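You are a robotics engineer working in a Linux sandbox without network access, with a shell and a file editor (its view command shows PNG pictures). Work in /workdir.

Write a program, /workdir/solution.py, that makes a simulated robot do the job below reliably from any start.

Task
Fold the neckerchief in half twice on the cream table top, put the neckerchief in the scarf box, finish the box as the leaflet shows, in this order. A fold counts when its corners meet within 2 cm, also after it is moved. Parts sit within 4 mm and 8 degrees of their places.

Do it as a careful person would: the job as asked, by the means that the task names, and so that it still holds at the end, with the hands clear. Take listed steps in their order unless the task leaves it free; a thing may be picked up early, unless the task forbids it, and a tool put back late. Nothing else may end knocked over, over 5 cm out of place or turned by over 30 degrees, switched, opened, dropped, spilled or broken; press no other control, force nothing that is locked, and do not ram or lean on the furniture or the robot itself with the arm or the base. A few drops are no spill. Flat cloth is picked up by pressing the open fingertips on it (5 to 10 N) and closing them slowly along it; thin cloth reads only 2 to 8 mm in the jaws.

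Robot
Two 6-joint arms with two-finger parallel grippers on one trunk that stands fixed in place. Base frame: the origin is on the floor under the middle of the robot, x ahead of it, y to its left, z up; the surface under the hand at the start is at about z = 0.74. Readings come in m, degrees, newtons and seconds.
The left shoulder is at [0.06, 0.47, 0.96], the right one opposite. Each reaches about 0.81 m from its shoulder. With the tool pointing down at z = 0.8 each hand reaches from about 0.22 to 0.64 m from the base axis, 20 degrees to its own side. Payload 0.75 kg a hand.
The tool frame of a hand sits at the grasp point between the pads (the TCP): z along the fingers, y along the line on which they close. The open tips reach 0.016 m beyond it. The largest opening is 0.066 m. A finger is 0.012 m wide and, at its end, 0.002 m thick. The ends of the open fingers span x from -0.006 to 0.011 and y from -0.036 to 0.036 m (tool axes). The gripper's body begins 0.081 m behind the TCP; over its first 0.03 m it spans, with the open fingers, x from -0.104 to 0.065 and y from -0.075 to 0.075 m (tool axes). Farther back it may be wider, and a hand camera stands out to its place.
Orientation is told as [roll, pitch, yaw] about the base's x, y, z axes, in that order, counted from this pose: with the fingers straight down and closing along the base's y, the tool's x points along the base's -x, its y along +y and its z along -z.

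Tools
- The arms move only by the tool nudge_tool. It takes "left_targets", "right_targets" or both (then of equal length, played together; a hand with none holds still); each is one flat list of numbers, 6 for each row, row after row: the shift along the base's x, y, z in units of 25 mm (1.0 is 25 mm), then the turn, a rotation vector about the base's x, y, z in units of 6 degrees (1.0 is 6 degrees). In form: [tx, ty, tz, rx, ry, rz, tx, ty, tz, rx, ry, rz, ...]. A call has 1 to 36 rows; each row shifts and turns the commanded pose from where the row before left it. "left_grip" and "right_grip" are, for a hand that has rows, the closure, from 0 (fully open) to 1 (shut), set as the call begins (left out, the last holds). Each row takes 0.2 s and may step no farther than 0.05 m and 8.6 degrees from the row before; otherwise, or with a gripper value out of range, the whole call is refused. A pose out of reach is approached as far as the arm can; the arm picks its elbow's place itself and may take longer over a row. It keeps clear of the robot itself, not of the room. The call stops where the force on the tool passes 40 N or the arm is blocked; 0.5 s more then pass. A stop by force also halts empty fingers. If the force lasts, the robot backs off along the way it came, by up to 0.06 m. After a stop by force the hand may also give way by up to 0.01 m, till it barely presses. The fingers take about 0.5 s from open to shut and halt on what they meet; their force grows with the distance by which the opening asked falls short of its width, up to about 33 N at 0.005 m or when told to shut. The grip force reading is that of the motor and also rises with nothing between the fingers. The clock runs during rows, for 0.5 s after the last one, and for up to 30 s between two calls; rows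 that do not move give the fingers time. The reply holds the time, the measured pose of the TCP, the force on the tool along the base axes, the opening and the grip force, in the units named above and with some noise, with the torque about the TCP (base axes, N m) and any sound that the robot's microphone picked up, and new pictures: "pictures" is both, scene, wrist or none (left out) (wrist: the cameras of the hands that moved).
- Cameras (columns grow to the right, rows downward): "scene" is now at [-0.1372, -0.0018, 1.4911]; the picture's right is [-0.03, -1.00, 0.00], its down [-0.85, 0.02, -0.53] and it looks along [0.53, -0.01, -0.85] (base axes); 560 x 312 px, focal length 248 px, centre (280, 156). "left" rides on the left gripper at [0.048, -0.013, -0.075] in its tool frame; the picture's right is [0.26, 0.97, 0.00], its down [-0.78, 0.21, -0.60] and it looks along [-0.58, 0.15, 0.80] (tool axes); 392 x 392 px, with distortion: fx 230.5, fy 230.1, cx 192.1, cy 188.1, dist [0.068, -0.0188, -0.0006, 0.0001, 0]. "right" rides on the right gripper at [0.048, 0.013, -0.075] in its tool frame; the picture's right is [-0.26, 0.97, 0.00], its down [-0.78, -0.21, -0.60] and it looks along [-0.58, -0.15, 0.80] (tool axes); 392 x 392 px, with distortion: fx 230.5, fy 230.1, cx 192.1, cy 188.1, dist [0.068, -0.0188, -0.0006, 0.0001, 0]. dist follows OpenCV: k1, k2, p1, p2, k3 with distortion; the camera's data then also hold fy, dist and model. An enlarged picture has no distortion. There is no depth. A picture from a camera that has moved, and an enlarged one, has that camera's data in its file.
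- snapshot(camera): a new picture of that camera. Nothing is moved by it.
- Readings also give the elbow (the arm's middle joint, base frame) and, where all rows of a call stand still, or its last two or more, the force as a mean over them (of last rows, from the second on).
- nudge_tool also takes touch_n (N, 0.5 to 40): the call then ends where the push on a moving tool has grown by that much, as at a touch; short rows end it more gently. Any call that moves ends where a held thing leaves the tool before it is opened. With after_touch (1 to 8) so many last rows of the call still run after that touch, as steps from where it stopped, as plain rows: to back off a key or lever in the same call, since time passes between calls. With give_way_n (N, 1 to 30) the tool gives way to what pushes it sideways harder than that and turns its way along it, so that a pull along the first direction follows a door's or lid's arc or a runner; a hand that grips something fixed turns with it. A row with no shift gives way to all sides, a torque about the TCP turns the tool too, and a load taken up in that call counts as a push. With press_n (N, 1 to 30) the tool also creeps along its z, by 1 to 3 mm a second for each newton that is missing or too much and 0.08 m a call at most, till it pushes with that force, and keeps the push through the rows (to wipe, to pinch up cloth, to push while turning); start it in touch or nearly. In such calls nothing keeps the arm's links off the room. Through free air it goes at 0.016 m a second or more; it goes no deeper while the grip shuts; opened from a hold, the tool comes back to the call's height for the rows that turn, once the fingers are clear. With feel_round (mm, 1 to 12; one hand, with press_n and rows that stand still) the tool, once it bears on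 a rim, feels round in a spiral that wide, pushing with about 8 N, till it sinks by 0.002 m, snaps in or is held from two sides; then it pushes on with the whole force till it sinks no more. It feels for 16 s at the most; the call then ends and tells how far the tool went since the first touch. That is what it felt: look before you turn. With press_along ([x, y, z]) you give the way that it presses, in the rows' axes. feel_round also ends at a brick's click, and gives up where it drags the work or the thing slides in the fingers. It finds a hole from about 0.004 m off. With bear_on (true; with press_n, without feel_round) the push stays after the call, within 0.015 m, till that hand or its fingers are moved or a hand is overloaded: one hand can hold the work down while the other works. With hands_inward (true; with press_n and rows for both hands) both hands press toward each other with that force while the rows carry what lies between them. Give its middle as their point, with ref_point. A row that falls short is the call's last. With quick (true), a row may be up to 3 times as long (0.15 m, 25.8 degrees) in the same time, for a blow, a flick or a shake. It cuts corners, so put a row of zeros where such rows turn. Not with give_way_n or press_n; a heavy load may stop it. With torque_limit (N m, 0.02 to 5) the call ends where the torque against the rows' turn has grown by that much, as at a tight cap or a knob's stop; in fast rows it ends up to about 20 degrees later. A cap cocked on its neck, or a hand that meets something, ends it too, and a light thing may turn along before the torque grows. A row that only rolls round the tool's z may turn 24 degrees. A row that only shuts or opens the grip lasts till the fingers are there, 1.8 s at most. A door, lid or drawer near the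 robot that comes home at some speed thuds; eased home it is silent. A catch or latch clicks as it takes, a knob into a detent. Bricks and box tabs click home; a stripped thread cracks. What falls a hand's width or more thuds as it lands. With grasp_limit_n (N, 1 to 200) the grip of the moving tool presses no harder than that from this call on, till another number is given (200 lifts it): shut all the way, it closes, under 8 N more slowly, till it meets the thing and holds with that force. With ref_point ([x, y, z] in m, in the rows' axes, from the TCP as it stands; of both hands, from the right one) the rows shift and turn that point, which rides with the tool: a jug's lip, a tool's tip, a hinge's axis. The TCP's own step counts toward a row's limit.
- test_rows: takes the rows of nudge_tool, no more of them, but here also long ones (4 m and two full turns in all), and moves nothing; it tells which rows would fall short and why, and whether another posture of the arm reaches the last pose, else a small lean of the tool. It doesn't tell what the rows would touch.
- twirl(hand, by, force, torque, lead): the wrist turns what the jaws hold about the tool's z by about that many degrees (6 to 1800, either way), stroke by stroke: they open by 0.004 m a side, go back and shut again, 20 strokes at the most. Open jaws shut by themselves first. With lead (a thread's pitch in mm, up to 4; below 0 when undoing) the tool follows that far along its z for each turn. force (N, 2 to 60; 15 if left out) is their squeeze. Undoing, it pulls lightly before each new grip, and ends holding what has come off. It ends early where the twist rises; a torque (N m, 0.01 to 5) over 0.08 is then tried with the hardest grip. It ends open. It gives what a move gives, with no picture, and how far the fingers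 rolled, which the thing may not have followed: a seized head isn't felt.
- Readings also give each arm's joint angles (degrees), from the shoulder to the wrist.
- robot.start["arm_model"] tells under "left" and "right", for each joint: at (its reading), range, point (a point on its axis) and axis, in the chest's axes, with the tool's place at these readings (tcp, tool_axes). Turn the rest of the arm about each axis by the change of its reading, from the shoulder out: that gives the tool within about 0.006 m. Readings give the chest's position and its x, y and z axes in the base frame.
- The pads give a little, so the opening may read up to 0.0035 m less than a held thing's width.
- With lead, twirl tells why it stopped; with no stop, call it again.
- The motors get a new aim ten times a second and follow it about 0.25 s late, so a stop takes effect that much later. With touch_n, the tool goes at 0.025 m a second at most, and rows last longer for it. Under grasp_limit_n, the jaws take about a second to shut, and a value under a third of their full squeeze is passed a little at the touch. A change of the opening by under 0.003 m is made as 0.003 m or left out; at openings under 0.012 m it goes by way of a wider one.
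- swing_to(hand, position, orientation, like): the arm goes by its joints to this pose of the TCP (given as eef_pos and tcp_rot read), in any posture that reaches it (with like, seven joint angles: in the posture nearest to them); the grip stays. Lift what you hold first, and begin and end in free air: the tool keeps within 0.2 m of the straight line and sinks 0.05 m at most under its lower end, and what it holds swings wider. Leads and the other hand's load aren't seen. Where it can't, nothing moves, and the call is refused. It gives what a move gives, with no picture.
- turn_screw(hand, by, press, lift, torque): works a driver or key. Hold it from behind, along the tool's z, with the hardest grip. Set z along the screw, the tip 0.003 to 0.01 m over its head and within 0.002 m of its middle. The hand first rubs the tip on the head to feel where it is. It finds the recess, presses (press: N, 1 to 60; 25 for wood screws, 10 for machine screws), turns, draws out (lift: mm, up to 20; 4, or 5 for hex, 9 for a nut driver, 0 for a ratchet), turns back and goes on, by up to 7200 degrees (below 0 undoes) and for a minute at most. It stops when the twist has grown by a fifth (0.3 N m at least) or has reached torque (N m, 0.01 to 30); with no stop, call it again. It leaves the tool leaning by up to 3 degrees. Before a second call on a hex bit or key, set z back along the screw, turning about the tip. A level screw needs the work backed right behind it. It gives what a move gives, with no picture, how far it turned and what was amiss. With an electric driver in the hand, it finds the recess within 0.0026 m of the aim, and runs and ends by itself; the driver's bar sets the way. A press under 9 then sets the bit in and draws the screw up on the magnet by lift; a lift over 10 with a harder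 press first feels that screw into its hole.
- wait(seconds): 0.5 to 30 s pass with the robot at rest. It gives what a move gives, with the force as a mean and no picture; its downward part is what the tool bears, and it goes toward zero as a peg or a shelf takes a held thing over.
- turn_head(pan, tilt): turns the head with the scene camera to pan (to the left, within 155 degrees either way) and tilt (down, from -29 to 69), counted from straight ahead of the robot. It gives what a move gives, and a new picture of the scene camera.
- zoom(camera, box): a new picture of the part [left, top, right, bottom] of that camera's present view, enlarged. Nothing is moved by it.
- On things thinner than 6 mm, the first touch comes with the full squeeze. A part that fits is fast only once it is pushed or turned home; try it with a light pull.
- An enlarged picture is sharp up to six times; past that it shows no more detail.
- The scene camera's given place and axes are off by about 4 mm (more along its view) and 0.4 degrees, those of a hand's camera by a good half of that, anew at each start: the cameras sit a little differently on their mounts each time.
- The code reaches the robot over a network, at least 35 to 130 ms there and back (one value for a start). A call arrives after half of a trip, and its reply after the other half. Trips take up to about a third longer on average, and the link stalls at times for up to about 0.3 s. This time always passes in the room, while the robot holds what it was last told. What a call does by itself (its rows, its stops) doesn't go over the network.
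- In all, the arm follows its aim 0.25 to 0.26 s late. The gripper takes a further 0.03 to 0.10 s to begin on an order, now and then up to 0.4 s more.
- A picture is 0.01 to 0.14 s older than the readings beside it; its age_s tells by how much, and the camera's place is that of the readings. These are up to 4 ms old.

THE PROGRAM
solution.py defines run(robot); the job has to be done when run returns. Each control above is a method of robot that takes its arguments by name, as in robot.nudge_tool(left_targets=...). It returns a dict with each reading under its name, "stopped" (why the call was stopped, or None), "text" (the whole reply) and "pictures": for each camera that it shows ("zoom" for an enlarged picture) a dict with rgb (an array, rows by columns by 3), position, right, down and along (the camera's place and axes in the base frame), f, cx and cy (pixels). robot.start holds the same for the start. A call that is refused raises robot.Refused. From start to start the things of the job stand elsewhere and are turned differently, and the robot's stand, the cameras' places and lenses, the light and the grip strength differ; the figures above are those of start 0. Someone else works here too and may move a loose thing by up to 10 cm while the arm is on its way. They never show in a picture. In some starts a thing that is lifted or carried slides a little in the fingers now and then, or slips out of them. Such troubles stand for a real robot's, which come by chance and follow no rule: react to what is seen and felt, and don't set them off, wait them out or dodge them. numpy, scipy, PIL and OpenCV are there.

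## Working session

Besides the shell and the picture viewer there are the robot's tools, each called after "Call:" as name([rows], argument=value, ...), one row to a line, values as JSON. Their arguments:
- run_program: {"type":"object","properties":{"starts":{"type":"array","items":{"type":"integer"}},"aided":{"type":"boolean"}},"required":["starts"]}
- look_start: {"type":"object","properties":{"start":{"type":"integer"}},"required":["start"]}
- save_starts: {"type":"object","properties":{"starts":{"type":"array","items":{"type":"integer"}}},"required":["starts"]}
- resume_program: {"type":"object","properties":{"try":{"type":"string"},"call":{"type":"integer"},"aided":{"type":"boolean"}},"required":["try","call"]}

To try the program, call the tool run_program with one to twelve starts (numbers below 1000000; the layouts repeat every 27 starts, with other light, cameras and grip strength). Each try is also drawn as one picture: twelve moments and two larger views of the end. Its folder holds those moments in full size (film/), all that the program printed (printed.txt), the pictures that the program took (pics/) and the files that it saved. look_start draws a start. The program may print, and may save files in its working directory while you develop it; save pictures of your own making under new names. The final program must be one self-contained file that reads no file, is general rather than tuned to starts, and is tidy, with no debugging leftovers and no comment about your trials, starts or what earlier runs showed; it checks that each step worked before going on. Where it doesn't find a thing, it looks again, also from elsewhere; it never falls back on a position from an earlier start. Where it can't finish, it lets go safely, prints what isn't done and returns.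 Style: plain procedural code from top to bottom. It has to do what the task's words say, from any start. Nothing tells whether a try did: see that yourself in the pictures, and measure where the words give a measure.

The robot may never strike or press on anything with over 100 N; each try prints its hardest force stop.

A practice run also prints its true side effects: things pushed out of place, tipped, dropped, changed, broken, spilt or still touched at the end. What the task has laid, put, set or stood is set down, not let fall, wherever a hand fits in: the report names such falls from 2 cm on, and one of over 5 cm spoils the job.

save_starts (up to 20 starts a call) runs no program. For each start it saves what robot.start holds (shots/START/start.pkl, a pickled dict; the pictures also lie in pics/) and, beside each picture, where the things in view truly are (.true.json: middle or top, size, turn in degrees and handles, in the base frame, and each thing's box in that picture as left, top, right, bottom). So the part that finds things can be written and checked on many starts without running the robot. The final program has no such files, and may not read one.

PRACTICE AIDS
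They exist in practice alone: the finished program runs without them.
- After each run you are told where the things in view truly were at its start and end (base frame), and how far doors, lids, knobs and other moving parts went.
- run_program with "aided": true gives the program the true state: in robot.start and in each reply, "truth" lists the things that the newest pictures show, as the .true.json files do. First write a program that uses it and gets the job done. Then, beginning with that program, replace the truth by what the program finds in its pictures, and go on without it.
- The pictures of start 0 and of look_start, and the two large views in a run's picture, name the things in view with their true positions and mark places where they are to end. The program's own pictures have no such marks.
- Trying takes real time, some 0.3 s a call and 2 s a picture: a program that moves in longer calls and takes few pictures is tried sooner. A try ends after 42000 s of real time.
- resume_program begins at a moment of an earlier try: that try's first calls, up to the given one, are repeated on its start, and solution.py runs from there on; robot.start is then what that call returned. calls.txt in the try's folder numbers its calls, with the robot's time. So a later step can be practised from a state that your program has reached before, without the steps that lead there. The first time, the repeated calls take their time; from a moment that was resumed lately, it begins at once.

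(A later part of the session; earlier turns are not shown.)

```bash
cd /workdir; cat dev/p7c_job.py; cat dev/m_all.py
```

```text
# ---------------------------------------------------------------- the neckerchief, from the heap into the box

def edge_holds(plan, corner, corners):
    """Where the edge that begins at a flat corner can be pinched: (length from the corner, sheet)."""
    holds = [(CORNER_HOLD[0], corner)] + follow_edge(plan, corner)
    for other in corners:
        way = unit(other[0] - corner[0])
        if 0.3 < dist(other[0], corner[0]) < 0.41 and other[2] @ corner[2] > 0.5 and min(corner[1] @ way, -other[1] @ way) > 0.8:
            return holds + [(CLOTH - CORNER_HOLD[0], np.array([on_sheet(other, (CLOTH, 0)), -other[1], other[2]]))]
    return holds


def edge_pair(plan, corners):
    """Pinches (xy, yaw, lean) for both hands on one edge, as far apart as can be, with the length of edge between them
    and the way in which the cloth lies from it; None if there are none."""
    ways, best = [way for sheet in corners for way in (sheet, flipped(sheet))], (0.17, None)
    for corner in ways:
        holds = edge_holds(plan, corner, ways)
        if holds[-1][0] - holds[0][0] < best[0]:
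            continue
        pinches = {hand: [(u, xy, *pinch_choice(hand, xy, sheet[1], wrap(bearing(sheet[1]) - 90, 180)))
                          for u, sheet in holds for xy in [on_sheet(sheet, (u, CORNER_HOLD[1]))]] for hand in HANDS}
        for u, left, cost, *left_grip in pinches["left"]:
            for v, right, more, *right_grip in pinches["right"]:
                score = abs(u - v) - 0.008 * (cost + more) + 0.03 * (unit(left - right)[1] - 1)
                if score > best[0] and left[1] > right[1] and dist(left, right) > 0.19:
                    best = score, ({"left": (left, *left_grip), "right": (right, *right_grip)}, abs(u - v), corner[2])
    return best[1]


def spread_by_edge(plan, spots, length, inward):
    if pinch_pair(plan, spots):
        line, half = bearing(spots["left"][0] - spots["right"][0]), (length - 0.036) / 2
        yaws = {hand: 180 * round((yaw + 90 - line) / 180) for hand, (_, yaw, _) in spots.items()}
        note("edge pair", length, line, yaws)
        if haul_both([(np.clip(tips("left")[0] / 2 + tips("right")[0] / 2, 0.35, 0.5), 0.2)], half, yaws):
            lay_flat(half, yaws, inward @ heading(line - 90) > 0)


def spread_from_heap(attempt):
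    yaws = hang_by_two_corners(attempt)
    if yaws is not None and haul_both([(0.48, 0.15), (0.48, 0.28)], 0.112, yaws):
        half = pull_taut(0.29)
        if holds_cloth(*HANDS):
            lay_flat(half, yaws, True)


def cloth_astray():
    """Whether much of the cloth lies on the box or the lid, or away from the middle of the table."""
    cartons = np.vstack([carton_blocks(name) for name in SHAPES])
    return len(W["cloth"]) > 0 and np.mean([abs(xy[1] - cloth_middle()) > 0.3 or xy[0] > 0.7 or clearance([above(xy, 0.0)], cartons) < 0
                                            for xy in W["cloth"]]) > 0.3


def fetch_cloth(attempt):
    """Pinches the cloth where it lies, clear of the box's walls, and lifts it to the middle of the table."""
    middle, box = np.median(W["cloth"], axis=0), flat_frame(W["box"])
    hand = "right" if middle[1] < cloth_middle() else "left"
    in_box = np.abs(apply(np.linalg.inv(box), np.c_[W["cloth"], np.zeros(len(W["cloth"]))])[:, :2] - [-0.029, 0]).max(1) < 0.085
    for k in np.argsort(np.linalg.norm(W["cloth"] - middle, axis=1))[attempt % 3:]:
        xy, way = W["cloth"][k], W["box"][2] + 45 * (attempt % 4 // 2) + 90 * (attempt % 2)
        cost, yaw, lean = (0, wrap(way, 180), 0) if in_box[k] and hand == "right" else pinch_choice(hand, xy, heading(way))
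        if cost < 3:
            hover({hand: (xy, yaw, lean)})
            if pinch({hand: (xy, yaw, lean)}, 0.008):
                haul({hand: [(*xy, 0.25, yaw), (*(xy + unit(shoulder(hand)[:2] - xy) * 0.05), 0.42, yaw),
                             (0.36, cloth_middle() + SIDE[hand] * 0.1, 0.4, outward(hand, (0.36, 0)))]})
            return


def fold_point(plan, sheets, i):
    """Where the i-th line of nodes goes round the fold, and how much longer the print makes the half under it."""
    j = max(j for k, j in sheets if k == i and j < 3)
    inner = on_sheet(sheets[i, j], NODES[[i, j]])
    rest = cloth_ends(plan, inner, sheets[i, j][2])
    point = inner + unit(sheets[i, j][2]) * rest
    return point, CLOTH - NODES[j] - rest - dist(point, on_sheet(sheets[i, 0], (NODES[i], 0)))


def read_fold(plan, edges):
    """Of a cloth that is well folded once: the middles of its open edge and of its fold, and the way from the fold to
    that edge. Otherwise None."""
    for edge in edges:
        if all(node in edge for node in ((0, 0), (3, 0), (6, 0), (3, 2))) and edge[3, 0][2][0] < -0.9 and 0.45 < share_covered(plan) < 0.58:
            for i, u, side in ((0, 0, -1), (6, CLOTH, 1)):
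                sheet = edge[i, 0]
                corner, out, aside = on_sheet(sheet, (u, 0)), -sheet[2], side * sheet[1]
                step, shear, longer = overhang(plan, corner, out, aside), overhang(plan, corner, aside, out), fold_point(plan, edge, i)[1]
                note("ONCE", np.array([step, shear, longer]) * 1000)
                if not (-0.002 < step < 0.013 and shear < 0.01 and -0.005 < longer < 0.026):
                    return None
            sheet = edge_middle(plan, edge)
            return on_sheet(sheet, (CLOTH / 2, 0)), fold_point(plan, edge, 3)[0], heading(bearing(sheet[1] * np.sign(sheet[1][1])) - 90)
    return None


def read_square(plan, sheets):
    """Of a cloth that is well folded twice: its sheets, told so that v runs toward the last fold. Otherwise None."""
    if not all(node in sheets for node in ((0, 0), (0, 1), (1, 0), (1, 1))) or not 0.21 < share_covered(plan) < 0.31:
        return None
    turned = {(j, i): flipped(sheet) for (i, j), sheet in sheets.items()}
    sheets, turned = sorted((sheets, turned), key=lambda told: told[1, 1][2] @ heading(40))
    corner, u, v = sheets[0, 0]
    juts = overhang(plan, corner, -u, v), overhang(plan, corner, -v, u)
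    longer = fold_point(plan, sheets, 1)[1], fold_point(plan, turned, 1)[1]
    note("TWICE", np.array([*juts, *longer]) * 1000, share_covered(plan))
    return sheets if max(juts) < 0.013 and -0.015 < longer[0] < 0.022 and -0.014 < longer[1] < 0.026 else None


def box_square(plan, sheets, attempt):
    """Takes the square next to its closed corner, which stands a little off the table, and draws it into the box."""
    sheet = sheets.get((2, 2), sheets[1, 1])
    inner = on_sheet(sheet, (CLOTH / 2 - (0.031, 0.019, 0.049)[attempt % 3], 0.15))
    target = inner + unit(sheet[2]) * (cloth_ends(plan, inner, sheet[2]) - 0.014)
    box = locate_carton("box")[0]
    W["box"] = W["box"] if box is None else box
    if scoop(target, bearing(-sheet[1] - sheet[2])):
        draw_into_box(bearing(on_sheet(sheet, (CLOTH / 4, CLOTH / 4)) - target))


def cloth_boxed():
    """Whether the cloth lies folded in its compartment."""
    inside = [clearance([above(xy, 0.0)], carton_blocks("box")) < 0 for xy in W["cloth"]]
    square = square_in_box() if np.sum(inside) > 0.6 * len(inside) else None
    if square is None:
        return False
    meet("BOXED")
    shift, turned = square
    return CLOTH / 4 * abs(heading(turned)).sum() + abs(shift @ flat_frame(W["box"])[:2, :2]).max() < COMPARTMENT_HALF + 0.035


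def next_step(attempt, done):
    """Looks at the cloth and gives what comes next for it: a function and its arguments. `done` lists the earlier steps."""
    def fresh(step, times=2):
        return done[-times:] != [step] * times
    if cloth_astray():
        return fetch_cloth, attempt
    plan = see_cloth()
    corners = [sheet for sheet, _ in find_corners(plan, 0.4)]
    edges = by_edges(flat_part(plan, corners))
    note("NODES", len(corners), len(edges[0]))
    true_state(plan)  # DEV
    square = read_square(plan, edges[0]) if fresh(box_square, 4) else None
    if square is not None:
        return box_square, plan, square, done.count(box_square)
    fold = read_fold(plan, edges) if fresh(second_fold) else None
    if fold is not None:
        return second_fold, plan, *fold
    spots = middle_spots(plan, edges) if fresh(first_fold) and len(edges[0]) >= (40 if done[-1:] == [spread_by_edge] else 44) else None
    if spots is not None:
        return first_fold, plan, spots
    pair = edge_pair(plan, corners) if fresh(spread_by_edge, 3) else None
    if pair is not None:
        return spread_by_edge, plan, *pair
    return spread_from_heap, attempt


def fold_into_box():
    done = []
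    for attempt in range(20):
        try:
            clear_the_table()
            mark("look")
            if cloth_boxed():
                return
            if W["reply"]["time_s"] > OPT["until"]: break  # DEV
            step, *arguments = next_step(attempt, done)
            done.append(step)
            note("STEP", step.__name__)
            step(*arguments)
        except (Trouble, W["robot"].Refused) as trouble:
            note("TROUBLE", trouble, where())
            unload()
        put_down()
    raise Trouble("the neckerchief is not folded and in the box")
OPT.update(until=950)
def run(robot):
    V=[]
    def stage(f,*a):
        try: f(*a); note('DONE',f.__name__,*a); return True
        except Exception as e:
            note('EXC',f.__name__,repr(e)[:200],where())
            try: put_down()
            except Exception as e: note('EXC2',repr(e)[:200],where())
    if begin(robot) and not stage(calibrate): return
    if stage(fold_into_box) or not cloth_astray():
        mark('gifts')
        stage(pack_gifts)
        park(*HANDS); V.append(look_at(carton_corners('box',W['box']),.02)); meet('END'); mark('lid')
        stage(close_box); park(*HANDS)
    dump('x',V)
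```

```bash
cd /workdir; cat dev/p1_core.py
```

```text
"""Folds the neckerchief twice, packs it and five small gifts into the scarf box, and puts the lid on.

All lengths are in metres in the base frame and all angles in degrees, joint angles (radians) apart.
"""
import cv2
import numpy as np
from scipy.ndimage import map_coordinates
from scipy.optimize import least_squares
from scipy.spatial import ConvexHull
from scipy.spatial.transform import Rotation

HANDS = ("left", "right")
SIDE = {"left": 1, "right": -1}
OTHER = {"left": "right", "right": "left"}
JOINTS = [0, 1, 3, 4, 5, 6]                 # the third of the seven readings is no joint
UP = np.array([0.0, 0.0, 1.0])
FINGERS_DOWN = np.diag([-1.0, 1.0, -1.0])
TIP = 0.016                                 # fingertips beyond the TCP
JAWS = 0.066                                # widest opening

W = {}                                      # the robot, its last reply and all that has been measured


class Trouble(Exception):
    """A step that cannot be finished."""


# ---------------------------------------------------------------- geometry

def unit(v):
    v = np.asarray(v, float)
    return v / max(np.linalg.norm(v), 1e-12)


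def dist(a, b):
    return float(np.linalg.norm(np.asarray(a, float) - np.asarray(b, float)))


def wrap(angle, period=360.0):
    return (angle + period / 2) % period - period / 2


def heading(angle):
    return np.array([np.cos(np.radians(angle)), np.sin(np.radians(angle))])


def bearing(v):
    return float(np.degrees(np.arctan2(v[1], v[0])))


def turn(rotvec):
    return cv2.Rodrigues(np.asarray(rotvec, float))[0]


def turn_of(matrix):
    return Rotation.from_matrix(matrix).as_rotvec()


def frame(position, rotation=None):
    T = np.eye(4)
    T[:3, 3] = position
    if rotation is not None:
        T[:3, :3] = rotation
    return T


def apply(T, points):
    return np.asarray(points, float) @ T[:3, :3].T + T[:3, 3]


def shifted(T, by):
    return frame(T[:3, 3] + by, T[:3, :3])


def above(xy, height):
    """The point that lies `height` over the table at xy."""
    return np.array([xy[0], xy[1], W["table"] + height])


def flat_frame(place, height=0.0):
    """The frame of a thing that lies level at place = (x, y, yaw)."""
    return frame(above(place, height), turn(UP * np.radians(place[2])))


def tool_pose(point, yaw, lean=0.0, toward=None, depth=TIP):
    """The TCP pose that has the point `depth` along the fingers at `point`.

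    The jaws close across the direction `yaw`; the fingers lean by `lean` toward the direction `toward`.
    """
    axis = np.append(heading((yaw if toward is None else toward) - 90), 0)
    R = turn(axis * np.radians(lean)) @ turn(UP * np.radians(yaw)) @ FINGERS_DOWN
    return frame(np.asarray(point, float) - depth * R[:, 2], R)


def between(A, B, t):
    R = turn(t * turn_of(B[:3, :3] @ A[:3, :3].T)) @ A[:3, :3]
    return frame(A[:3, 3] * (1 - t) + B[:3, 3] * t, R)


def gap(A, B):
    """The distance and the angle between two poses."""
    return dist(A[:3, 3], B[:3, 3]), float(np.degrees(np.linalg.norm(turn_of(B[:3, :3] @ A[:3, :3].T))))


# ---------------------------------------------------------------- the arms

def load_arms(start):
    chest = np.array(start["chest position"])
    for hand in HANDS:
        model = start["arm_model"][hand]
        W[hand] = {
            "at": np.radians(model["at"])[JOINTS],
            "range": np.radians(model["range"])[JOINTS],
            "axes": np.array([unit(model["axis"][j]) for j in JOINTS]),
            "points": np.array(model["point"])[JOINTS] + chest,
            "tool": frame(model["tcp"] + chest, Rotation.from_matrix(np.array(model["tool_axes"]).T).as_matrix()),
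            "offsets": np.zeros(6),         # true joint angles minus their readings
            "base": np.eye(4),              # true place of the whole arm, from its given one
            "mount": np.eye(4),             # true place of the hand's camera, from its given one
        }


def chain(hand, q):
    """The tool pose at the joint angles q, with each joint's axis and a point on it."""
    arm, T, axes, points = W[hand], np.eye(4), [], []
    for axis, point, angle in zip(arm["axes"], arm["points"], q - arm["at"]):
        axes.append(T[:3, :3] @ axis)
        points.append(apply(T, point))
        R = turn(axis * angle)
        T = T @ frame(point - R @ point, R)
    return T @ arm["tool"], np.array(axes), np.array(points)


def shoulder(hand):
    return W[hand]["points"][1]


def outward(hand, point):
    """The direction from the hand's shoulder to a point."""
    return bearing(np.asarray(point)[:2] - shoulder(hand)[:2])


def solve_arm(hand, goal, seed=None, margin=3.0):
    """True joint angles, elbow up, that give the pose; None if the arm cannot take it."""
    goal = np.linalg.inv(W[hand]["base"]) @ goal
    if seed is None:
        waist = np.radians(outward(hand, goal[:3, 3] - 0.2 * goal[:3, 2])) * W[hand]["axes"][0][2]
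        q = np.array([waist, 0.3, 1.4, 0.0, 1.2, 0.0])
        T, axes, _ = chain(hand, q)
        x = turn(np.cross(goal[:3, 2], T[:3, 2])) @ goal[:3, 0]
        q[5] = np.arctan2(np.cross(T[:3, 0], x) @ axes[5], T[:3, 0] @ x)
    else:
        q = np.array(seed)
    for _ in range(40):
        T, axes, points = chain(hand, q)
        error = np.r_[goal[:3, 3] - T[:3, 3], 0.2 * turn_of(goal[:3, :3] @ T[:3, :3].T)]
        if np.linalg.norm(error) < 2e-5:
            break
        J = np.vstack([np.cross(axes, T[:3, 3] - points).T, 0.2 * axes.T])
        step = np.linalg.solve(J.T @ J + 1e-5 * np.eye(6), J.T @ error)
        q += step * min(1.0, 0.3 / np.abs(step).max())
    else:
        return None
    if seed is None:
        q[5] = wrap(q[5], 2 * np.pi)
    low, high = W[hand]["range"].T
    room = np.radians(margin)
    if (q < low + room).any() or (q > high - room).any():
        return None
    if q[2] < np.radians(20) + room or q[2] > np.radians(155):
        return None                         # stretched or folded up
    if margin >= 0 and (q[4] < np.radians(12) or abs(q[3]) > np.radians(100)):
        return None                         # close to a wrist flip
    return q


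def reaches(hand, *poses, margin=3.0):
    """Whether the arm can pass through these poses, one after the other."""
    q = None
    for T in poses:
        q = solve_arm(hand, T, q, margin)
        if q is None:
            return False
    return True


def read_joints(hand, reply=None):
    return np.radians((reply or W["reply"])[hand + "_joint angles"])[JOINTS]


def read_pose(hand, reply=None):
    reply = reply or W["reply"]
    R = Rotation.from_euler("xyz", reply[hand + "_tcp_rot"], degrees=True).as_matrix()
    return frame(reply[hand + "_eef_pos"], R @ FINGERS_DOWN)


def correction(hand, q, errors):
    """What takes a pose as read at the joint readings q to the true one."""
    return errors["base"] @ chain(hand, q + errors["offsets"])[0] @ np.linalg.inv(chain(hand, q)[0])


def pose(hand):
    """The true pose of the TCP."""
    return correction(hand, read_joints(hand), W[hand]) @ read_pose(hand)


def tips(hand):
    return apply(pose(hand), [0, 0, TIP])


def yaw_of(hand):
    """The yaw that the hand has once its lean is taken out, within half a turn of the way from its shoulder."""
    R = pose(hand)[:3, :3]
    R = turn(unit(np.cross(R[:, 2], -UP)) * np.arccos(np.clip(-R[2, 2], -1, 1))) @ R
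    out = outward(hand, tips(hand))
    return out + wrap(bearing(-R[:, 0]) - out)


def opening(hand):
    return W["reply"][hand + "_grip_width"]


# ---------------------------------------------------------------- moving

def nudge(rows, grips=None, **options):
    """One call of nudge_tool. rows: for each hand (n, 6) steps in metres and radians; grips: openings."""
    scale = np.array([1 / 0.025] * 3 + [np.degrees(1) / 6] * 3)
    for hand, steps in rows.items():
        options[hand + "_targets"] = (np.asarray(steps, float) * scale).ravel().tolist()
    for hand, width in (grips or {}).items():
        options[hand + "_grip"] = float(np.clip(1 - width / JAWS, 0, 1))
    W["reply"] = W["robot"].nudge_tool(**options)
    return W["reply"]


def still(hands, count=1, grips=None, **options):
    return nudge({hand: np.zeros((count, 6)) for hand in hands}, grips, **options)


def play(postures, rest=0, grips=None, **options):
    """Takes the arms through true joint angles, one set a row, and then rests for some rows."""
    rows = {}
    for hand, path in postures.items():
        poses = [chain(hand, q - W[hand]["offsets"])[0] for q in path]
        poses.insert(0, chain(hand, read_joints(hand))[0])
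        poses[0][:3, 3] = read_pose(hand)[:3, 3]
        rows[hand] = [np.r_[B[:3, 3] - A[:3, 3], turn_of(B[:3, :3] @ A[:3, :3].T)] for A, B in zip(poses, poses[1:])]
        rows[hand] += [np.zeros(6)] * rest
    count = len(next(iter(rows.values())))
    calls = -(-count // 36)
    for k, part in enumerate(np.array_split(np.arange(count), calls)):
        chosen = {key: value for key, value in options.items() if key != "pictures" or k == calls - 1}
        reply = nudge({hand: [steps[i] for i in part] for hand, steps in rows.items()}, grips, **chosen)
        if reply["stopped"]:
            break
    return reply


def posture(hand):
    return read_joints(hand) + W[hand]["offsets"]


def glide(paths, step=0.03, **options):
    """Moves each hand along straight lines through its list of poses; the hands keep time."""
    now = {hand: pose(hand) for hand in paths}
    postures = {hand: [posture(hand)] for hand in paths}
    for goals in zip(*paths.values()):
        gaps = [gap(now[hand], goal) for hand, goal in zip(paths, goals)]
        count = int(np.ceil(max(max(d / step, a / (18.0 if options.get("quick") else 7.0), 0.01) for d, a in gaps)))
        for hand, goal in zip(paths, goals):
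            for i in range(1, count + 1):
                q = solve_arm(hand, between(now[hand], goal, i / count), postures[hand][-1], margin=-3.0)
                if q is None:
                    raise Trouble(f"the {hand} arm cannot follow its path")
                postures[hand].append(q)
            now[hand] = goal
    return play({hand: path[1:] for hand, path in postures.items()}, **options)


def swing(goals, step=0.04, **options):
    """Moves the hands by their joints to these poses, never lower on the way than at the lower end."""
    ends = {}
    for hand, goal in goals.items():
        ends[hand] = solve_arm(hand, goal, margin=0.0)
        if ends[hand] is None:
            raise Trouble(f"the {hand} arm cannot reach {np.round(goal[:3, 3], 2)}")
    t = np.linspace(0, 1, 25)[:, None]
    count = 1
    for hand, end in ends.items():
        poses = [chain(hand, q)[0] for q in posture(hand) * (1 - t) + end * t]
        pace = max(max(d / step, a / 7.5) for d, a in map(gap, poses, poses[1:]))
        count = max(count, int(np.ceil(pace * 24)))
    postures = {}
    for hand, end in ends.items():
        t = np.linspace(0, 1, count + 1)[1:, None]
        floor = min(pose(hand)[2, 3], goals[hand][2, 3])
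        postures[hand] = []
        for q in posture(hand) * (1 - t) + end * t:
            T = W[hand]["base"] @ chain(hand, q)[0]
            raised = solve_arm(hand, shifted(T, UP * (floor - T[2, 3])), q, -3.0) if T[2, 3] < floor else None
            postures[hand].append(q if raised is None else raised)
    return play(postures, **options)


def settle(goals, within=0.002, tries=3, **options):
    """Corrects what sag and friction have left between the hands and their goals."""
    for _ in range(tries):
        off = [hand for hand in goals if gap(pose(hand), goals[hand])[0] > within]
        if not off:
            break
        glide({hand: [goals[hand]] for hand in off}, step=0.01, rest=1, **options)


def rest_pose(hand):
    return tool_pose(shoulder(hand) + [0.24, 0.2 * SIDE[hand], 0.06], 0)


def park(*hands, **options):
    """Takes the hands up and out to the sides, where they hide nothing from the head camera."""
    hands = [hand for hand in hands if gap(pose(hand), rest_pose(hand))[0] > 0.03]
    low = {hand: [shifted(pose(hand), UP * (W["table"] + 0.13 - tips(hand)[2]))]
           for hand in hands if tips(hand)[2] < W["table"] + 0.11}
    low = {hand: path for hand, path in low.items() if reaches(hand, pose(hand), *path, margin=-3.0)}
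    if low:
        glide(low)
    if hands:
        swing({hand: rest_pose(hand) for hand in hands}, **options)


# ---------------------------------------------------------------- the cameras

def given_frame(picture):
    axes = np.stack([picture["right"], picture["down"], picture["along"]], 1)
    return frame(picture["position"], Rotation.from_matrix(axes).as_matrix())


def view_of(picture, camera):
    """A picture together with the true place of its camera."""
    view = {"rgb": picture["rgb"], "camera": camera, "given": given_frame(picture), "dist": picture.get("dist"),
            "f": np.array([picture["f"], picture.get("fy", picture["f"])]),
            "centre": np.array([picture["cx"], picture["cy"]])}
    if camera != "scene":
        view["q"] = read_joints(camera)
        view["tool"] = pose(camera)
        view["opening"] = opening(camera)
    view["T"] = camera_frame(view, W[camera])
    return view


def camera_frame(view, errors):
    T = view["given"] @ errors["mount"]
    return T if view["camera"] == "scene" else correction(view["camera"], view["q"], errors) @ T


def distort(view, xy):
    if view["dist"] is None:
        return xy
    k1, k2, p1, p2, k3 = view["dist"]
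    x, y = xy[..., 0], xy[..., 1]
    r = np.minimum(x * x + y * y, 2.5)
    gain = 1 + k1 * r + k2 * r ** 2 + k3 * r ** 3
    return np.stack([x * gain + 2 * p1 * x * y + p2 * (r + 2 * x * x),
                     y * gain + p1 * (r + 2 * y * y) + 2 * p2 * x * y], -1)


def project(view, points, T=None):
    """Pixel coordinates of points; the middle of the first pixel is (0.5, 0.5)."""
    T = view["T"] if T is None else T
    local = (np.asarray(points, float) - T[:3, 3]) @ T[:3, :3]
    return distort(view, local[..., :2] / np.maximum(local[..., 2:], 1e-3)) * view["f"] + view["centre"]


def rays(view, pixels):
    seen = (np.asarray(pixels, float) - view["centre"]) / view["f"]
    xy = seen.copy()
    for _ in range(6):
        xy += seen - distort(view, xy)
    return np.concatenate([xy, np.ones_like(xy[..., :1])], -1) @ view["T"][:3, :3].T


def on_level(view, pixels, height):
    """Where the rays through these pixels pass at `height` over the table."""
    way, eye = rays(view, pixels), view["T"][:3, 3]
    return eye + way * ((W["table"] + height - eye[2]) / np.minimum(way[..., 2:], -1e-3))


def sample(image, pixels):
    return map_coordinates(image, [pixels[..., 1] - 0.5, pixels[..., 0] - 0.5], order=1, mode="nearest")


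def in_picture(view, pixels, border=1):
    rows, columns = view["rgb"].shape[:2]
    return ((pixels > border) & (pixels < np.array([columns, rows]) - border)).all(-1)


def look():
    W["overview"] = view_of(W["robot"].snapshot(camera="scene")["pictures"]["scene"], "scene")
    return W["overview"]


def look_at(points, border=0.02):
    """An enlarged picture from the head camera that shows these points and a border round them."""
    wide = W["overview"]
    points = np.atleast_2d(points)
    pixels = project(wide, np.vstack([points + d for d in np.vstack([np.eye(3), -np.eye(3)]) * border]))
    size = np.array(wide["rgb"].shape[1::-1])
    half = size / 2 * np.clip((np.ptp(pixels, axis=0) / size).max(), 1 / 6, 0.9)
    middle = np.clip((pixels.min(0) + pixels.max(0)) / 2, half, size - half)
    box = np.round(np.r_[middle - half, middle + half]).astype(int).tolist()
    return view_of(W["robot"].zoom(camera="scene", box=box)["pictures"]["zoom"], "scene")


def hand_view(hand):
    """The picture that came with the last reply, or a new one."""
    pictures = W["reply"]["pictures"]
    return view_of((pictures if hand in pictures else W["robot"].snapshot(camera=hand)["pictures"])[hand], hand)


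def plan_of(view, low, high, height, cell):
    """The picture redrawn from above at `height` over the table: rows go with x, columns with y."""
    x, y = np.meshgrid(np.arange(low[0], high[0], cell), np.arange(low[1], high[1], cell), indexing="ij")
    pixels = project(view, np.stack([x, y, np.full_like(x, W["table"] + height)], -1))
    where = (pixels - 0.5).astype(np.float32)
    return cv2.remap(view["rgb"], where[..., 0], where[..., 1], cv2.INTER_LINEAR), in_picture(view, pixels)


def learn_tint(view):
    """Notes the colour of the cream table top in this camera: colours are told relative to it."""
    rgb, seen = plan_of(view, (0.25, -0.6), (0.7, 0.6), 0.0, 0.005)
    colours = rgb[seen].astype(float)
    light = colours[:, 1] > 0.7 * np.percentile(colours[:, 1], 90)
    W[view["camera"]]["tint"] = np.median(colours[light], 0)


def colour(view, rgb=None, blur=0.8):
    """Redness, blueness and lightness (logarithms; the table top has zero of each)."""
    rgb = cv2.GaussianBlur((view["rgb"] if rgb is None else rgb).astype(np.float32), (0, 0), blur)
    tint = W[view["camera"]]["tint"]
    r, g, b = np.moveaxis(np.log(rgb / tint + 0.04), -1, 0) - np.log(1.04)
    return r - g, b - g, np.maximum(np.maximum(r, g), b)


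def navy(view, rgb=None):
    red, blue, light = colour(view, rgb)
    return (blue - red > 0.4) & (red < 0.05) & (blue > 0.25) & (light < -0.1)
```

```bash
cd /workdir; cat dev/p6_print.py; cat dev/p8_dev.py; cat dev/x_util.py
```

```text
# ---------------------------------------------------------------- reading the neckerchief's print

CLOTH = 0.39                                # length of a side
LYING = 0.002                               # height of the cloth's upper face on the table
CELL = 0.002


def ink_of_print(u, v):
    """The print at the distances u and v from two edges: 1 is white, 0 red and -1 blue."""
    inside = np.minimum(np.minimum(u, CLOTH - u), np.minimum(v, CLOTH - v))
    i, j = np.round((u - CLOTH / 2) / 0.03), np.round((v - CLOTH / 2) / 0.03)
    off = abs(u - CLOTH / 2 - 0.03 * i) + abs(v - CLOTH / 2 - 0.03 * j)
    dots = np.where((i + j) % 2, off < 0.008, 0.6 * (off < 0.0035)) * (inside > 0.06)
    return dots + (abs(inside - 0.0172) < 0.0033) - 1.0 * (abs(inside - 0.0455) < 0.0055)


def soft_print(blur):
    """The blurred print, one cell a millimetre."""
    if ("print", blur) not in W:
        u, v = (np.mgrid[:round(CLOTH * 1000), :round(CLOTH * 1000)] + 0.5) / 1000
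        W["print", blur] = cv2.GaussianBlur(ink_of_print(u, v).astype(np.float32), (0, 0), blur * 1000)
    return W["print", blur]


def cloth_plan(view, low, high, height=LYING, cell=CELL):
    """The inks that a picture shows between two corners of the table, redrawn from above."""
    fine, seen = plan_of(view, low, np.asarray(high) + 1e-6, height, cell / 2)
    red, blue, light = colour(view, fine, 0.5)
    if view["camera"] != "scene":           # the black fingers hide what is behind them
        seen &= cv2.dilate(((light < -1.1) & (red < 0.3) & (blue < 0.3)).astype(np.uint8), np.ones((5, 5))) == 0
    ink = np.clip((0.8 - red) / 0.6, 0, 1) * np.clip((0.28 - blue) / 0.08, -1, 1)
    rows, columns = np.array(ink.shape) // 2 * 2
    ink, red, seen, dark = (cv2.resize(part[:rows, :columns].astype(np.float32), (columns // 2, rows // 2), interpolation=cv2.INTER_AREA)
                            for part in (ink * seen, cloth_red(view, fine) & seen, seen, light < -0.9))
    return {"ink": ink, "red": red > 0.5, "seen": seen > 0.9, "dark": dark, "low": np.asarray(low) + cell / 4, "cell": cell}


def plan_at(plan, points, blur):
    """The blurred ink at these points of the table, and how well they are seen."""
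    if blur not in plan:
        plan[blur] = [cv2.GaussianBlur(plan[part].astype(np.float32), (0, 0), blur / plan["cell"]) for part in ("ink", "seen")]
    return [map_coordinates(part, ((points - plan["low"]) / plan["cell"]).T, order=1) for part in plan[blur]]


def print_misses(plan, sheet, uv, blur):
    """How the plan differs from the print at the cloth points uv, laid out by sheet = (corner, way of u, way of v)."""
    ink, seen = plan_at(plan, on_sheet(sheet, uv), blur)
    due = map_coordinates(soft_print(blur + 0.0003), uv.T * 1000 - 0.5, order=1, mode="nearest")
    return (ink - seen * due) / max(np.linalg.norm(seen * due), 1e-3) + (seen.mean() < 0.4) / np.sqrt(len(uv))


def on_sheet(sheet, uv):
    return sheet[0] + np.asarray(uv, float) @ sheet[1:]


def patch(u_range, v_range):
    return np.mgrid[u_range[0]:u_range[1]:0.0025, v_range[0]:v_range[1]:0.0025].reshape(2, -1).T


def fit_print(plan, sheet, uv, blurs=(0.003, 0.0015)):
    """Shifts, turns and shears the sheet till its print matches the plan at uv; gives it with what is left over."""
    middle = uv.mean(0)

    def laid(x):
        ways = np.array([heading(x[2]) * x[4], heading(x[3]) * x[5]])
        return np.vstack([x[:2] - middle @ ways, ways])
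    x = guess = np.r_[on_sheet(sheet, middle), bearing(sheet[1]), bearing(sheet[2]), 1.0, 1.0]
    for blur in blurs:
        x = least_squares(lambda x: np.r_[print_misses(plan, laid(x), uv, blur), (x - guess) * [12, 12, 0.008, 0.008, 2, 2]], x,
                          x_scale=[1e-3, 1e-3, 1.0, 1.0, 0.02, 0.02], max_nfev=12).x
    return laid(x), float((print_misses(plan, laid(x), uv, blurs[-1]) ** 2).sum())


CORNER_PATCH = patch((0.006, 0.085), (0.006, 0.085))


def find_corners(plan, limit=0.5):
    """The cloth's corners that lie flat and in sight, clearest first: (sheet, how badly the print matches)."""
    ink = cv2.GaussianBlur(plan["ink"], (0, 0), 0.002 / plan["cell"])
    reach = int(0.1 / plan["cell"])
    grid = np.stack(np.mgrid[-reach:reach + 1, -reach:reach + 1], -1) * plan["cell"]
    halves = {1: [], -1: []}
    for angle in range(0, 360, 6):
        for side, misses in halves.items():
            u, v = grid @ heading(angle), grid @ heading(angle + 90 * side)
            used = ((v > 0.005) & (v < np.minimum(u, 0.062)) & (u < 0.085)).astype(np.float32)
            due = used * map_coordinates(soft_print(0.0023), [u * 1000, v * 1000], order=1, mode="nearest")
            misses.append(1 + (cv2.filter2D(ink * ink, -1, used) - 2 * cv2.filter2D(ink, -1, due)) / (due ** 2).sum())
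    first, second = np.array(halves[1]), np.array(halves[-1])
    both = np.array([first + np.roll(second, -k, 0) + 0.02 * abs(k - 15) for k in range(12, 19)])
    best = both.min((0, 1)) / 2
    fits = []
    while best.min() < limit + 0.25 and len(fits) < 8:
        i, j = np.unravel_index(best.argmin(), best.shape)
        k, angle = np.unravel_index(both[:, :, i, j].argmin(), both.shape[:2])
        sheet = np.array([plan["low"] + plan["cell"] * np.array([i, j]), heading(6 * angle), heading(6 * (angle + 12 + k))])
        fits.append(fit_print(plan, sheet, CORNER_PATCH))
        cv2.circle(best, (int(j), int(i)), int(0.035 / plan["cell"]), 9.0, -1)
    corners = []
    for sheet, miss in sorted(fits, key=lambda fit: fit[1]):
        if miss < limit and abs(sheet[1] @ sheet[2]) < 0.42 and all(dist(sheet[0], other[0]) > 0.025 for other, _ in corners):
            corners.append((sheet, miss))
    return corners


NODES = np.linspace(0.03, CLOTH - 0.03, 7)  # the print is followed from node to node


def node_patch(node):
    return patch(*np.clip(NODES[list(node), None] + [-0.045, 0.045], [0.006, 0.08], [CLOTH - 0.08, CLOTH - 0.006]))


def follow_print(plan, corner):
    """How the cloth lies as far as its print can be followed from a corner: a sheet for each node (i, j)."""
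    sheets, waiting, tried = {}, [(0.0, (0, 0), corner)], []
    while waiting:
        waiting.sort(key=lambda entry: -entry[0])
        _, node, guess = waiting.pop()
        if node in sheets or tried.count(node) > 1:
            continue
        tried.append(node)
        sheet, miss = fit_print(plan, guess, node_patch(node), (0.004, 0.002))
        uv = NODES[list(node)]
        if miss < 0.3 and dist(on_sheet(sheet, uv), on_sheet(guess, uv)) < 0.01 and abs(sheet[1] @ sheet[2]) < 0.45:
            sheets[node] = sheet
            waiting += [(miss, (node[0] + i, node[1] + j), sheet) for i, j in ((1, 0), (0, 1), (-1, 0), (0, -1))
                        if 0 <= node[0] + i < len(NODES) and 0 <= node[1] + j < len(NODES)]
    return sheets


def flipped(sheet):
    return sheet[[0, 2, 1]]


def follow_edge(plan, sheet):
    """How the border lies as far as it can be followed from a corner along its first edge: (length, sheet)."""
    found = [(0.04, sheet)]
    for u in np.arange(0.06, 0.33, 0.02):
        fit, miss = fit_print(plan, found[-1][1], patch((u - 0.03, u + 0.03), (0.006, 0.056)), (0.004, 0.002))
        if miss < 0.25 and dist(on_sheet(fit, (u, 0.02)), on_sheet(found[-1][1], (u, 0.02))) < 0.012:
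            found.append((u, np.array([on_sheet(fit, (u, 0)) - u * unit(fit[1]), unit(fit[1]), fit[2]])))
        elif u > found[-1][0] + 0.07:
            break
    return found[1:]


def flat_part(plan, corners):
    """The largest part of the cloth that can be followed from one of its corners."""
    best = {}
    for corner in corners:
        if all(dist(on_sheet(sheet, NODES[list(node)]), corner[0]) > 0.06 for node, sheet in best.items()):
            best = max(best, follow_print(plan, corner), key=len)
    return best


def by_edges(sheets):
    """The same sheets four times, told from each edge in turn; the next edge begins where this one ends."""
    edges = [sheets]
    for _ in range(3):
        edges.append({(j, len(NODES) - 1 - i): np.array([on_sheet(sheet, (CLOTH, 0)), sheet[2], -sheet[1]])
                      for (i, j), sheet in edges[-1].items()})
    return edges


def cloth_middle():
    """The y on which the cloth is spread: between box and lid, and as nearly ahead of the robot as can be."""
    return W["cloth middle"]


def see_cloth():
    """The plan of the table's middle, from the head camera."""
    low, high = np.array([0.2, cloth_middle() - 0.3]), np.array([0.68, cloth_middle() + 0.3])
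    view = look_at([above((x, y), 0.0) for x in (low[0] + 0.02, high[0]) for y in (low[1], high[1])], 0.0)
    plan = cloth_plan(view, low, high)
    plan["view"] = view  # DEV
    return plan


def cloth_outline(plan):
    """The outline of the largest piece of cloth in the plan, as cells and as a filled mask."""
    filled = np.zeros(plan["red"].shape, np.uint8)
    closed = cv2.morphologyEx(plan["red"].astype(np.uint8), cv2.MORPH_CLOSE, cv2.getStructuringElement(cv2.MORPH_ELLIPSE, (11, 11)))
    outlines = cv2.findContours(closed, cv2.RETR_EXTERNAL, cv2.CHAIN_APPROX_NONE)[0]
    if not outlines or max(map(cv2.contourArea, outlines)) * plan["cell"] ** 2 < 0.002:
        raise Trouble("the neckerchief is not in sight")
    outline = max(outlines, key=cv2.contourArea)
    return outline[:, 0, ::-1], cv2.drawContours(filled, [outline], -1, 1, -1)


def edge_spots(plan, way):
    """Places where the white stripe runs along the cloth's outline, farthest in this way first: (xy, way of the stripe)."""
    filled = cloth_outline(plan)[1]
    depth = cv2.distanceTransform(filled, cv2.DIST_L2, 5) * plan["cell"]
    cells = np.argwhere((depth > 0.011) & (depth < 0.021))
    white = np.maximum(plan["ink"], 0) * (depth > 0.004)
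    steps = np.linspace(-0.022, 0.022, 12)[:, None] / plan["cell"]
    ways = COMPASS[:18]
    lines = [np.moveaxis(cells[:, None] + steps * along, -1, 0) for along in ways]
    stripe = np.array([map_coordinates(white, line, order=1).mean(1) for line in lines])
    on_cloth = np.array([np.minimum(map_coordinates(depth, line, order=1).min(1) / 0.006, 1) for line in lines])
    scores = 0.05 * np.minimum(stripe / 0.6, 1) + 0.03 * on_cloth + cells @ way * plan["cell"]
    spots = []
    for k in np.argsort(-scores.max(0)):
        xy = plan["low"] + cells[k] * plan["cell"]
        if len(spots) < 8 and all(dist(xy, other) > 0.03 for other, _ in spots):
            spots.append((xy, ways[scores[:, k].argmax()]))
    return spots


# ======== development only
import pickle, base64, zlib, time
np.set_printoptions(precision=3, suppress=True, linewidth=200)
LOG = open("log.txt", "w")
CALLS = [0]
def note(*a):
    print("%.0f #%d" % (W["reply"]["time_s"], CALLS[0]), *a, file=LOG, flush=True)
class Tap:
    def __init__(self, robot): self._r = robot; self.start = robot.start; self.Refused = robot.Refused
    def __getattr__(self, name):
        def call(**kw):
            r = getattr(self._r, name)(**kw); CALLS[0] += 1
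            if r.get("truth"):
                for t in r["truth"]: TRUTH[t["name"] + ("" if "centre" in t else " top")] = t
            if r.get("stopped") and "as much as was asked" not in r["stopped"] or "short" in r["text"]:
                note("!!", name, r.get("stopped"), [l for l in r["text"].split("\n") if "short" in l])
            for l in r["text"].split("\n"):
                if "sound" in l or "hear" in l: note("~~", l)
            return r
        return call
TRUTH = {}
def mark(name):
    if "MOCK" in globals(): return
    pickle.dump(({k: v for k, v in W.items() if k != "robot" and isinstance(k, str)}, CALLS[0]), open("mark_%03d_%s.pkl" % (CALLS[0], name), "wb"))
    note("MARK", name, CALLS[0])
def dump(name, obj):
    pickle.dump((obj, {k: v for k, v in W.items() if k != "robot" and isinstance(k, str)}, dict(TRUTH)), open("%03d_%s.pkl" % (CALLS[0], name), "wb"))
def begin(robot):
    if STATE:
        st = robot.start
        key = min(STATE, key=lambda k: abs(k[-1] - st.get("time_s", k[-1])) + (np.abs(np.array(k[:-1]) - st["left_joint angles"]).sum() if "left_joint angles" in st else 0))
        state, n = pickle.loads(zlib.decompress(base64.b64decode(STATE[key])))
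        W.update(state); W["robot"] = Tap(robot); CALLS[0] = n; W["reply"]["pictures"] = {}
        if "left_eef_pos" in robot.start: W["reply"] = robot.start
        note("resumed", n, list(st)[:6]); look()
        return False
    W.update(robot=Tap(robot), reply=robot.start, table=0.74, scene={"mount": np.eye(4)})
    load_arms(robot.start)
    return True
def oc(tag=''):
    look()
    if 'neckerchief' not in TRUTH: return None
    t=TRUTH['neckerchief']; note(tag,np.array(t['own_corners']).ravel(),t['lies_open']); return np.array(t['own_corners'])
def st(tag,h):
    r=W['reply']; note(tag,tips(h),r[h+'_ft_force'],r[h+'_grip_width'],r[h+'_gripper_force'])
PEEK=[0]
def peek(tag,hands):
    if PEEK[0]:
        for h in hands: dump("peek_%s_%s"%(tag,h),hand_view(h))
def meet(tag):
    c=oc(tag)
    if c is not None:
        d=sorted((round(1000*dist(c[i],c[j])),i,j) for i in range(4) for j in range(i)); note(tag,'MEET',d[:2],'max',d[-1][0])
    return c
OFFSET={'left':0,'right':0}
def hanging(tag):
    c=oc()
    if c is None: return
    for h in HANDS:
        t=tips(h); k=np.argsort(abs(c[:,1]-t[1]))[:2]; note(tag,h,k,[(c[i]-t)*1000 for i in sorted(k)])
OPT={}
import os
def pick(options):
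    k=len(os.listdir('/workdir/runs')); note('PICK',k,options[k%len(options)]); return options[k%len(options)]
C0=[None]
def drawn(tag):
    c=oc()
    if c is not None and C0[0] is not None: note('DRAWN',tag,((c-C0[0])[:,1]*1000).round())
SHOTS=[]
def where():
    import traceback, sys
    return '<'.join(f.name for f in traceback.extract_tb(sys.exc_info()[2])[::-1])
def true_state(plan):
    c=meet('STATE'); dump('state',plan['view'])
    if c is None: return 'open'
    d=sorted(dist(c[i],c[j]) for i in range(4) for j in range(i))
    if d[-1]<.02: return 'twice'
    o=TRUTH['neckerchief']['lies_open']
    if d[1]<.02 and .34<d[2] and d[-1]<.42 and .42<o<.58: return 'once'
    return 'open'
def zone(V, c=(.42, 0), b=.25): V.append(look_at([above(c, 0)], b))
def brief(tag,h,t0):
    r=W['reply']
    note(tag,'dt %.1f'%(r['time_s']-t0),'z %.4f'%tips(h)[2],'tilt %.1f %.1f'%tuple(np.degrees(pose(h)[2,[1,0]])),'fz',r[h+'_ft_force'][2],'w',r[h+'_grip_width'],'F',r[h+'_gripper_force'])
def crop(v): return {'rgb':cv2.resize(v['rgb'][10:290,56:336],(312,312))}
def guarded(f):
    def run(robot):
        V=[]; begin(robot)
        try: f(V)
        except Exception as e:
            import traceback; note('EXC',' | '.join(l.strip() for l in traceback.format_exc().split('\n') if '~' not in l and '^' not in l)[-420:])
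        dump('x',V)
    return run
```

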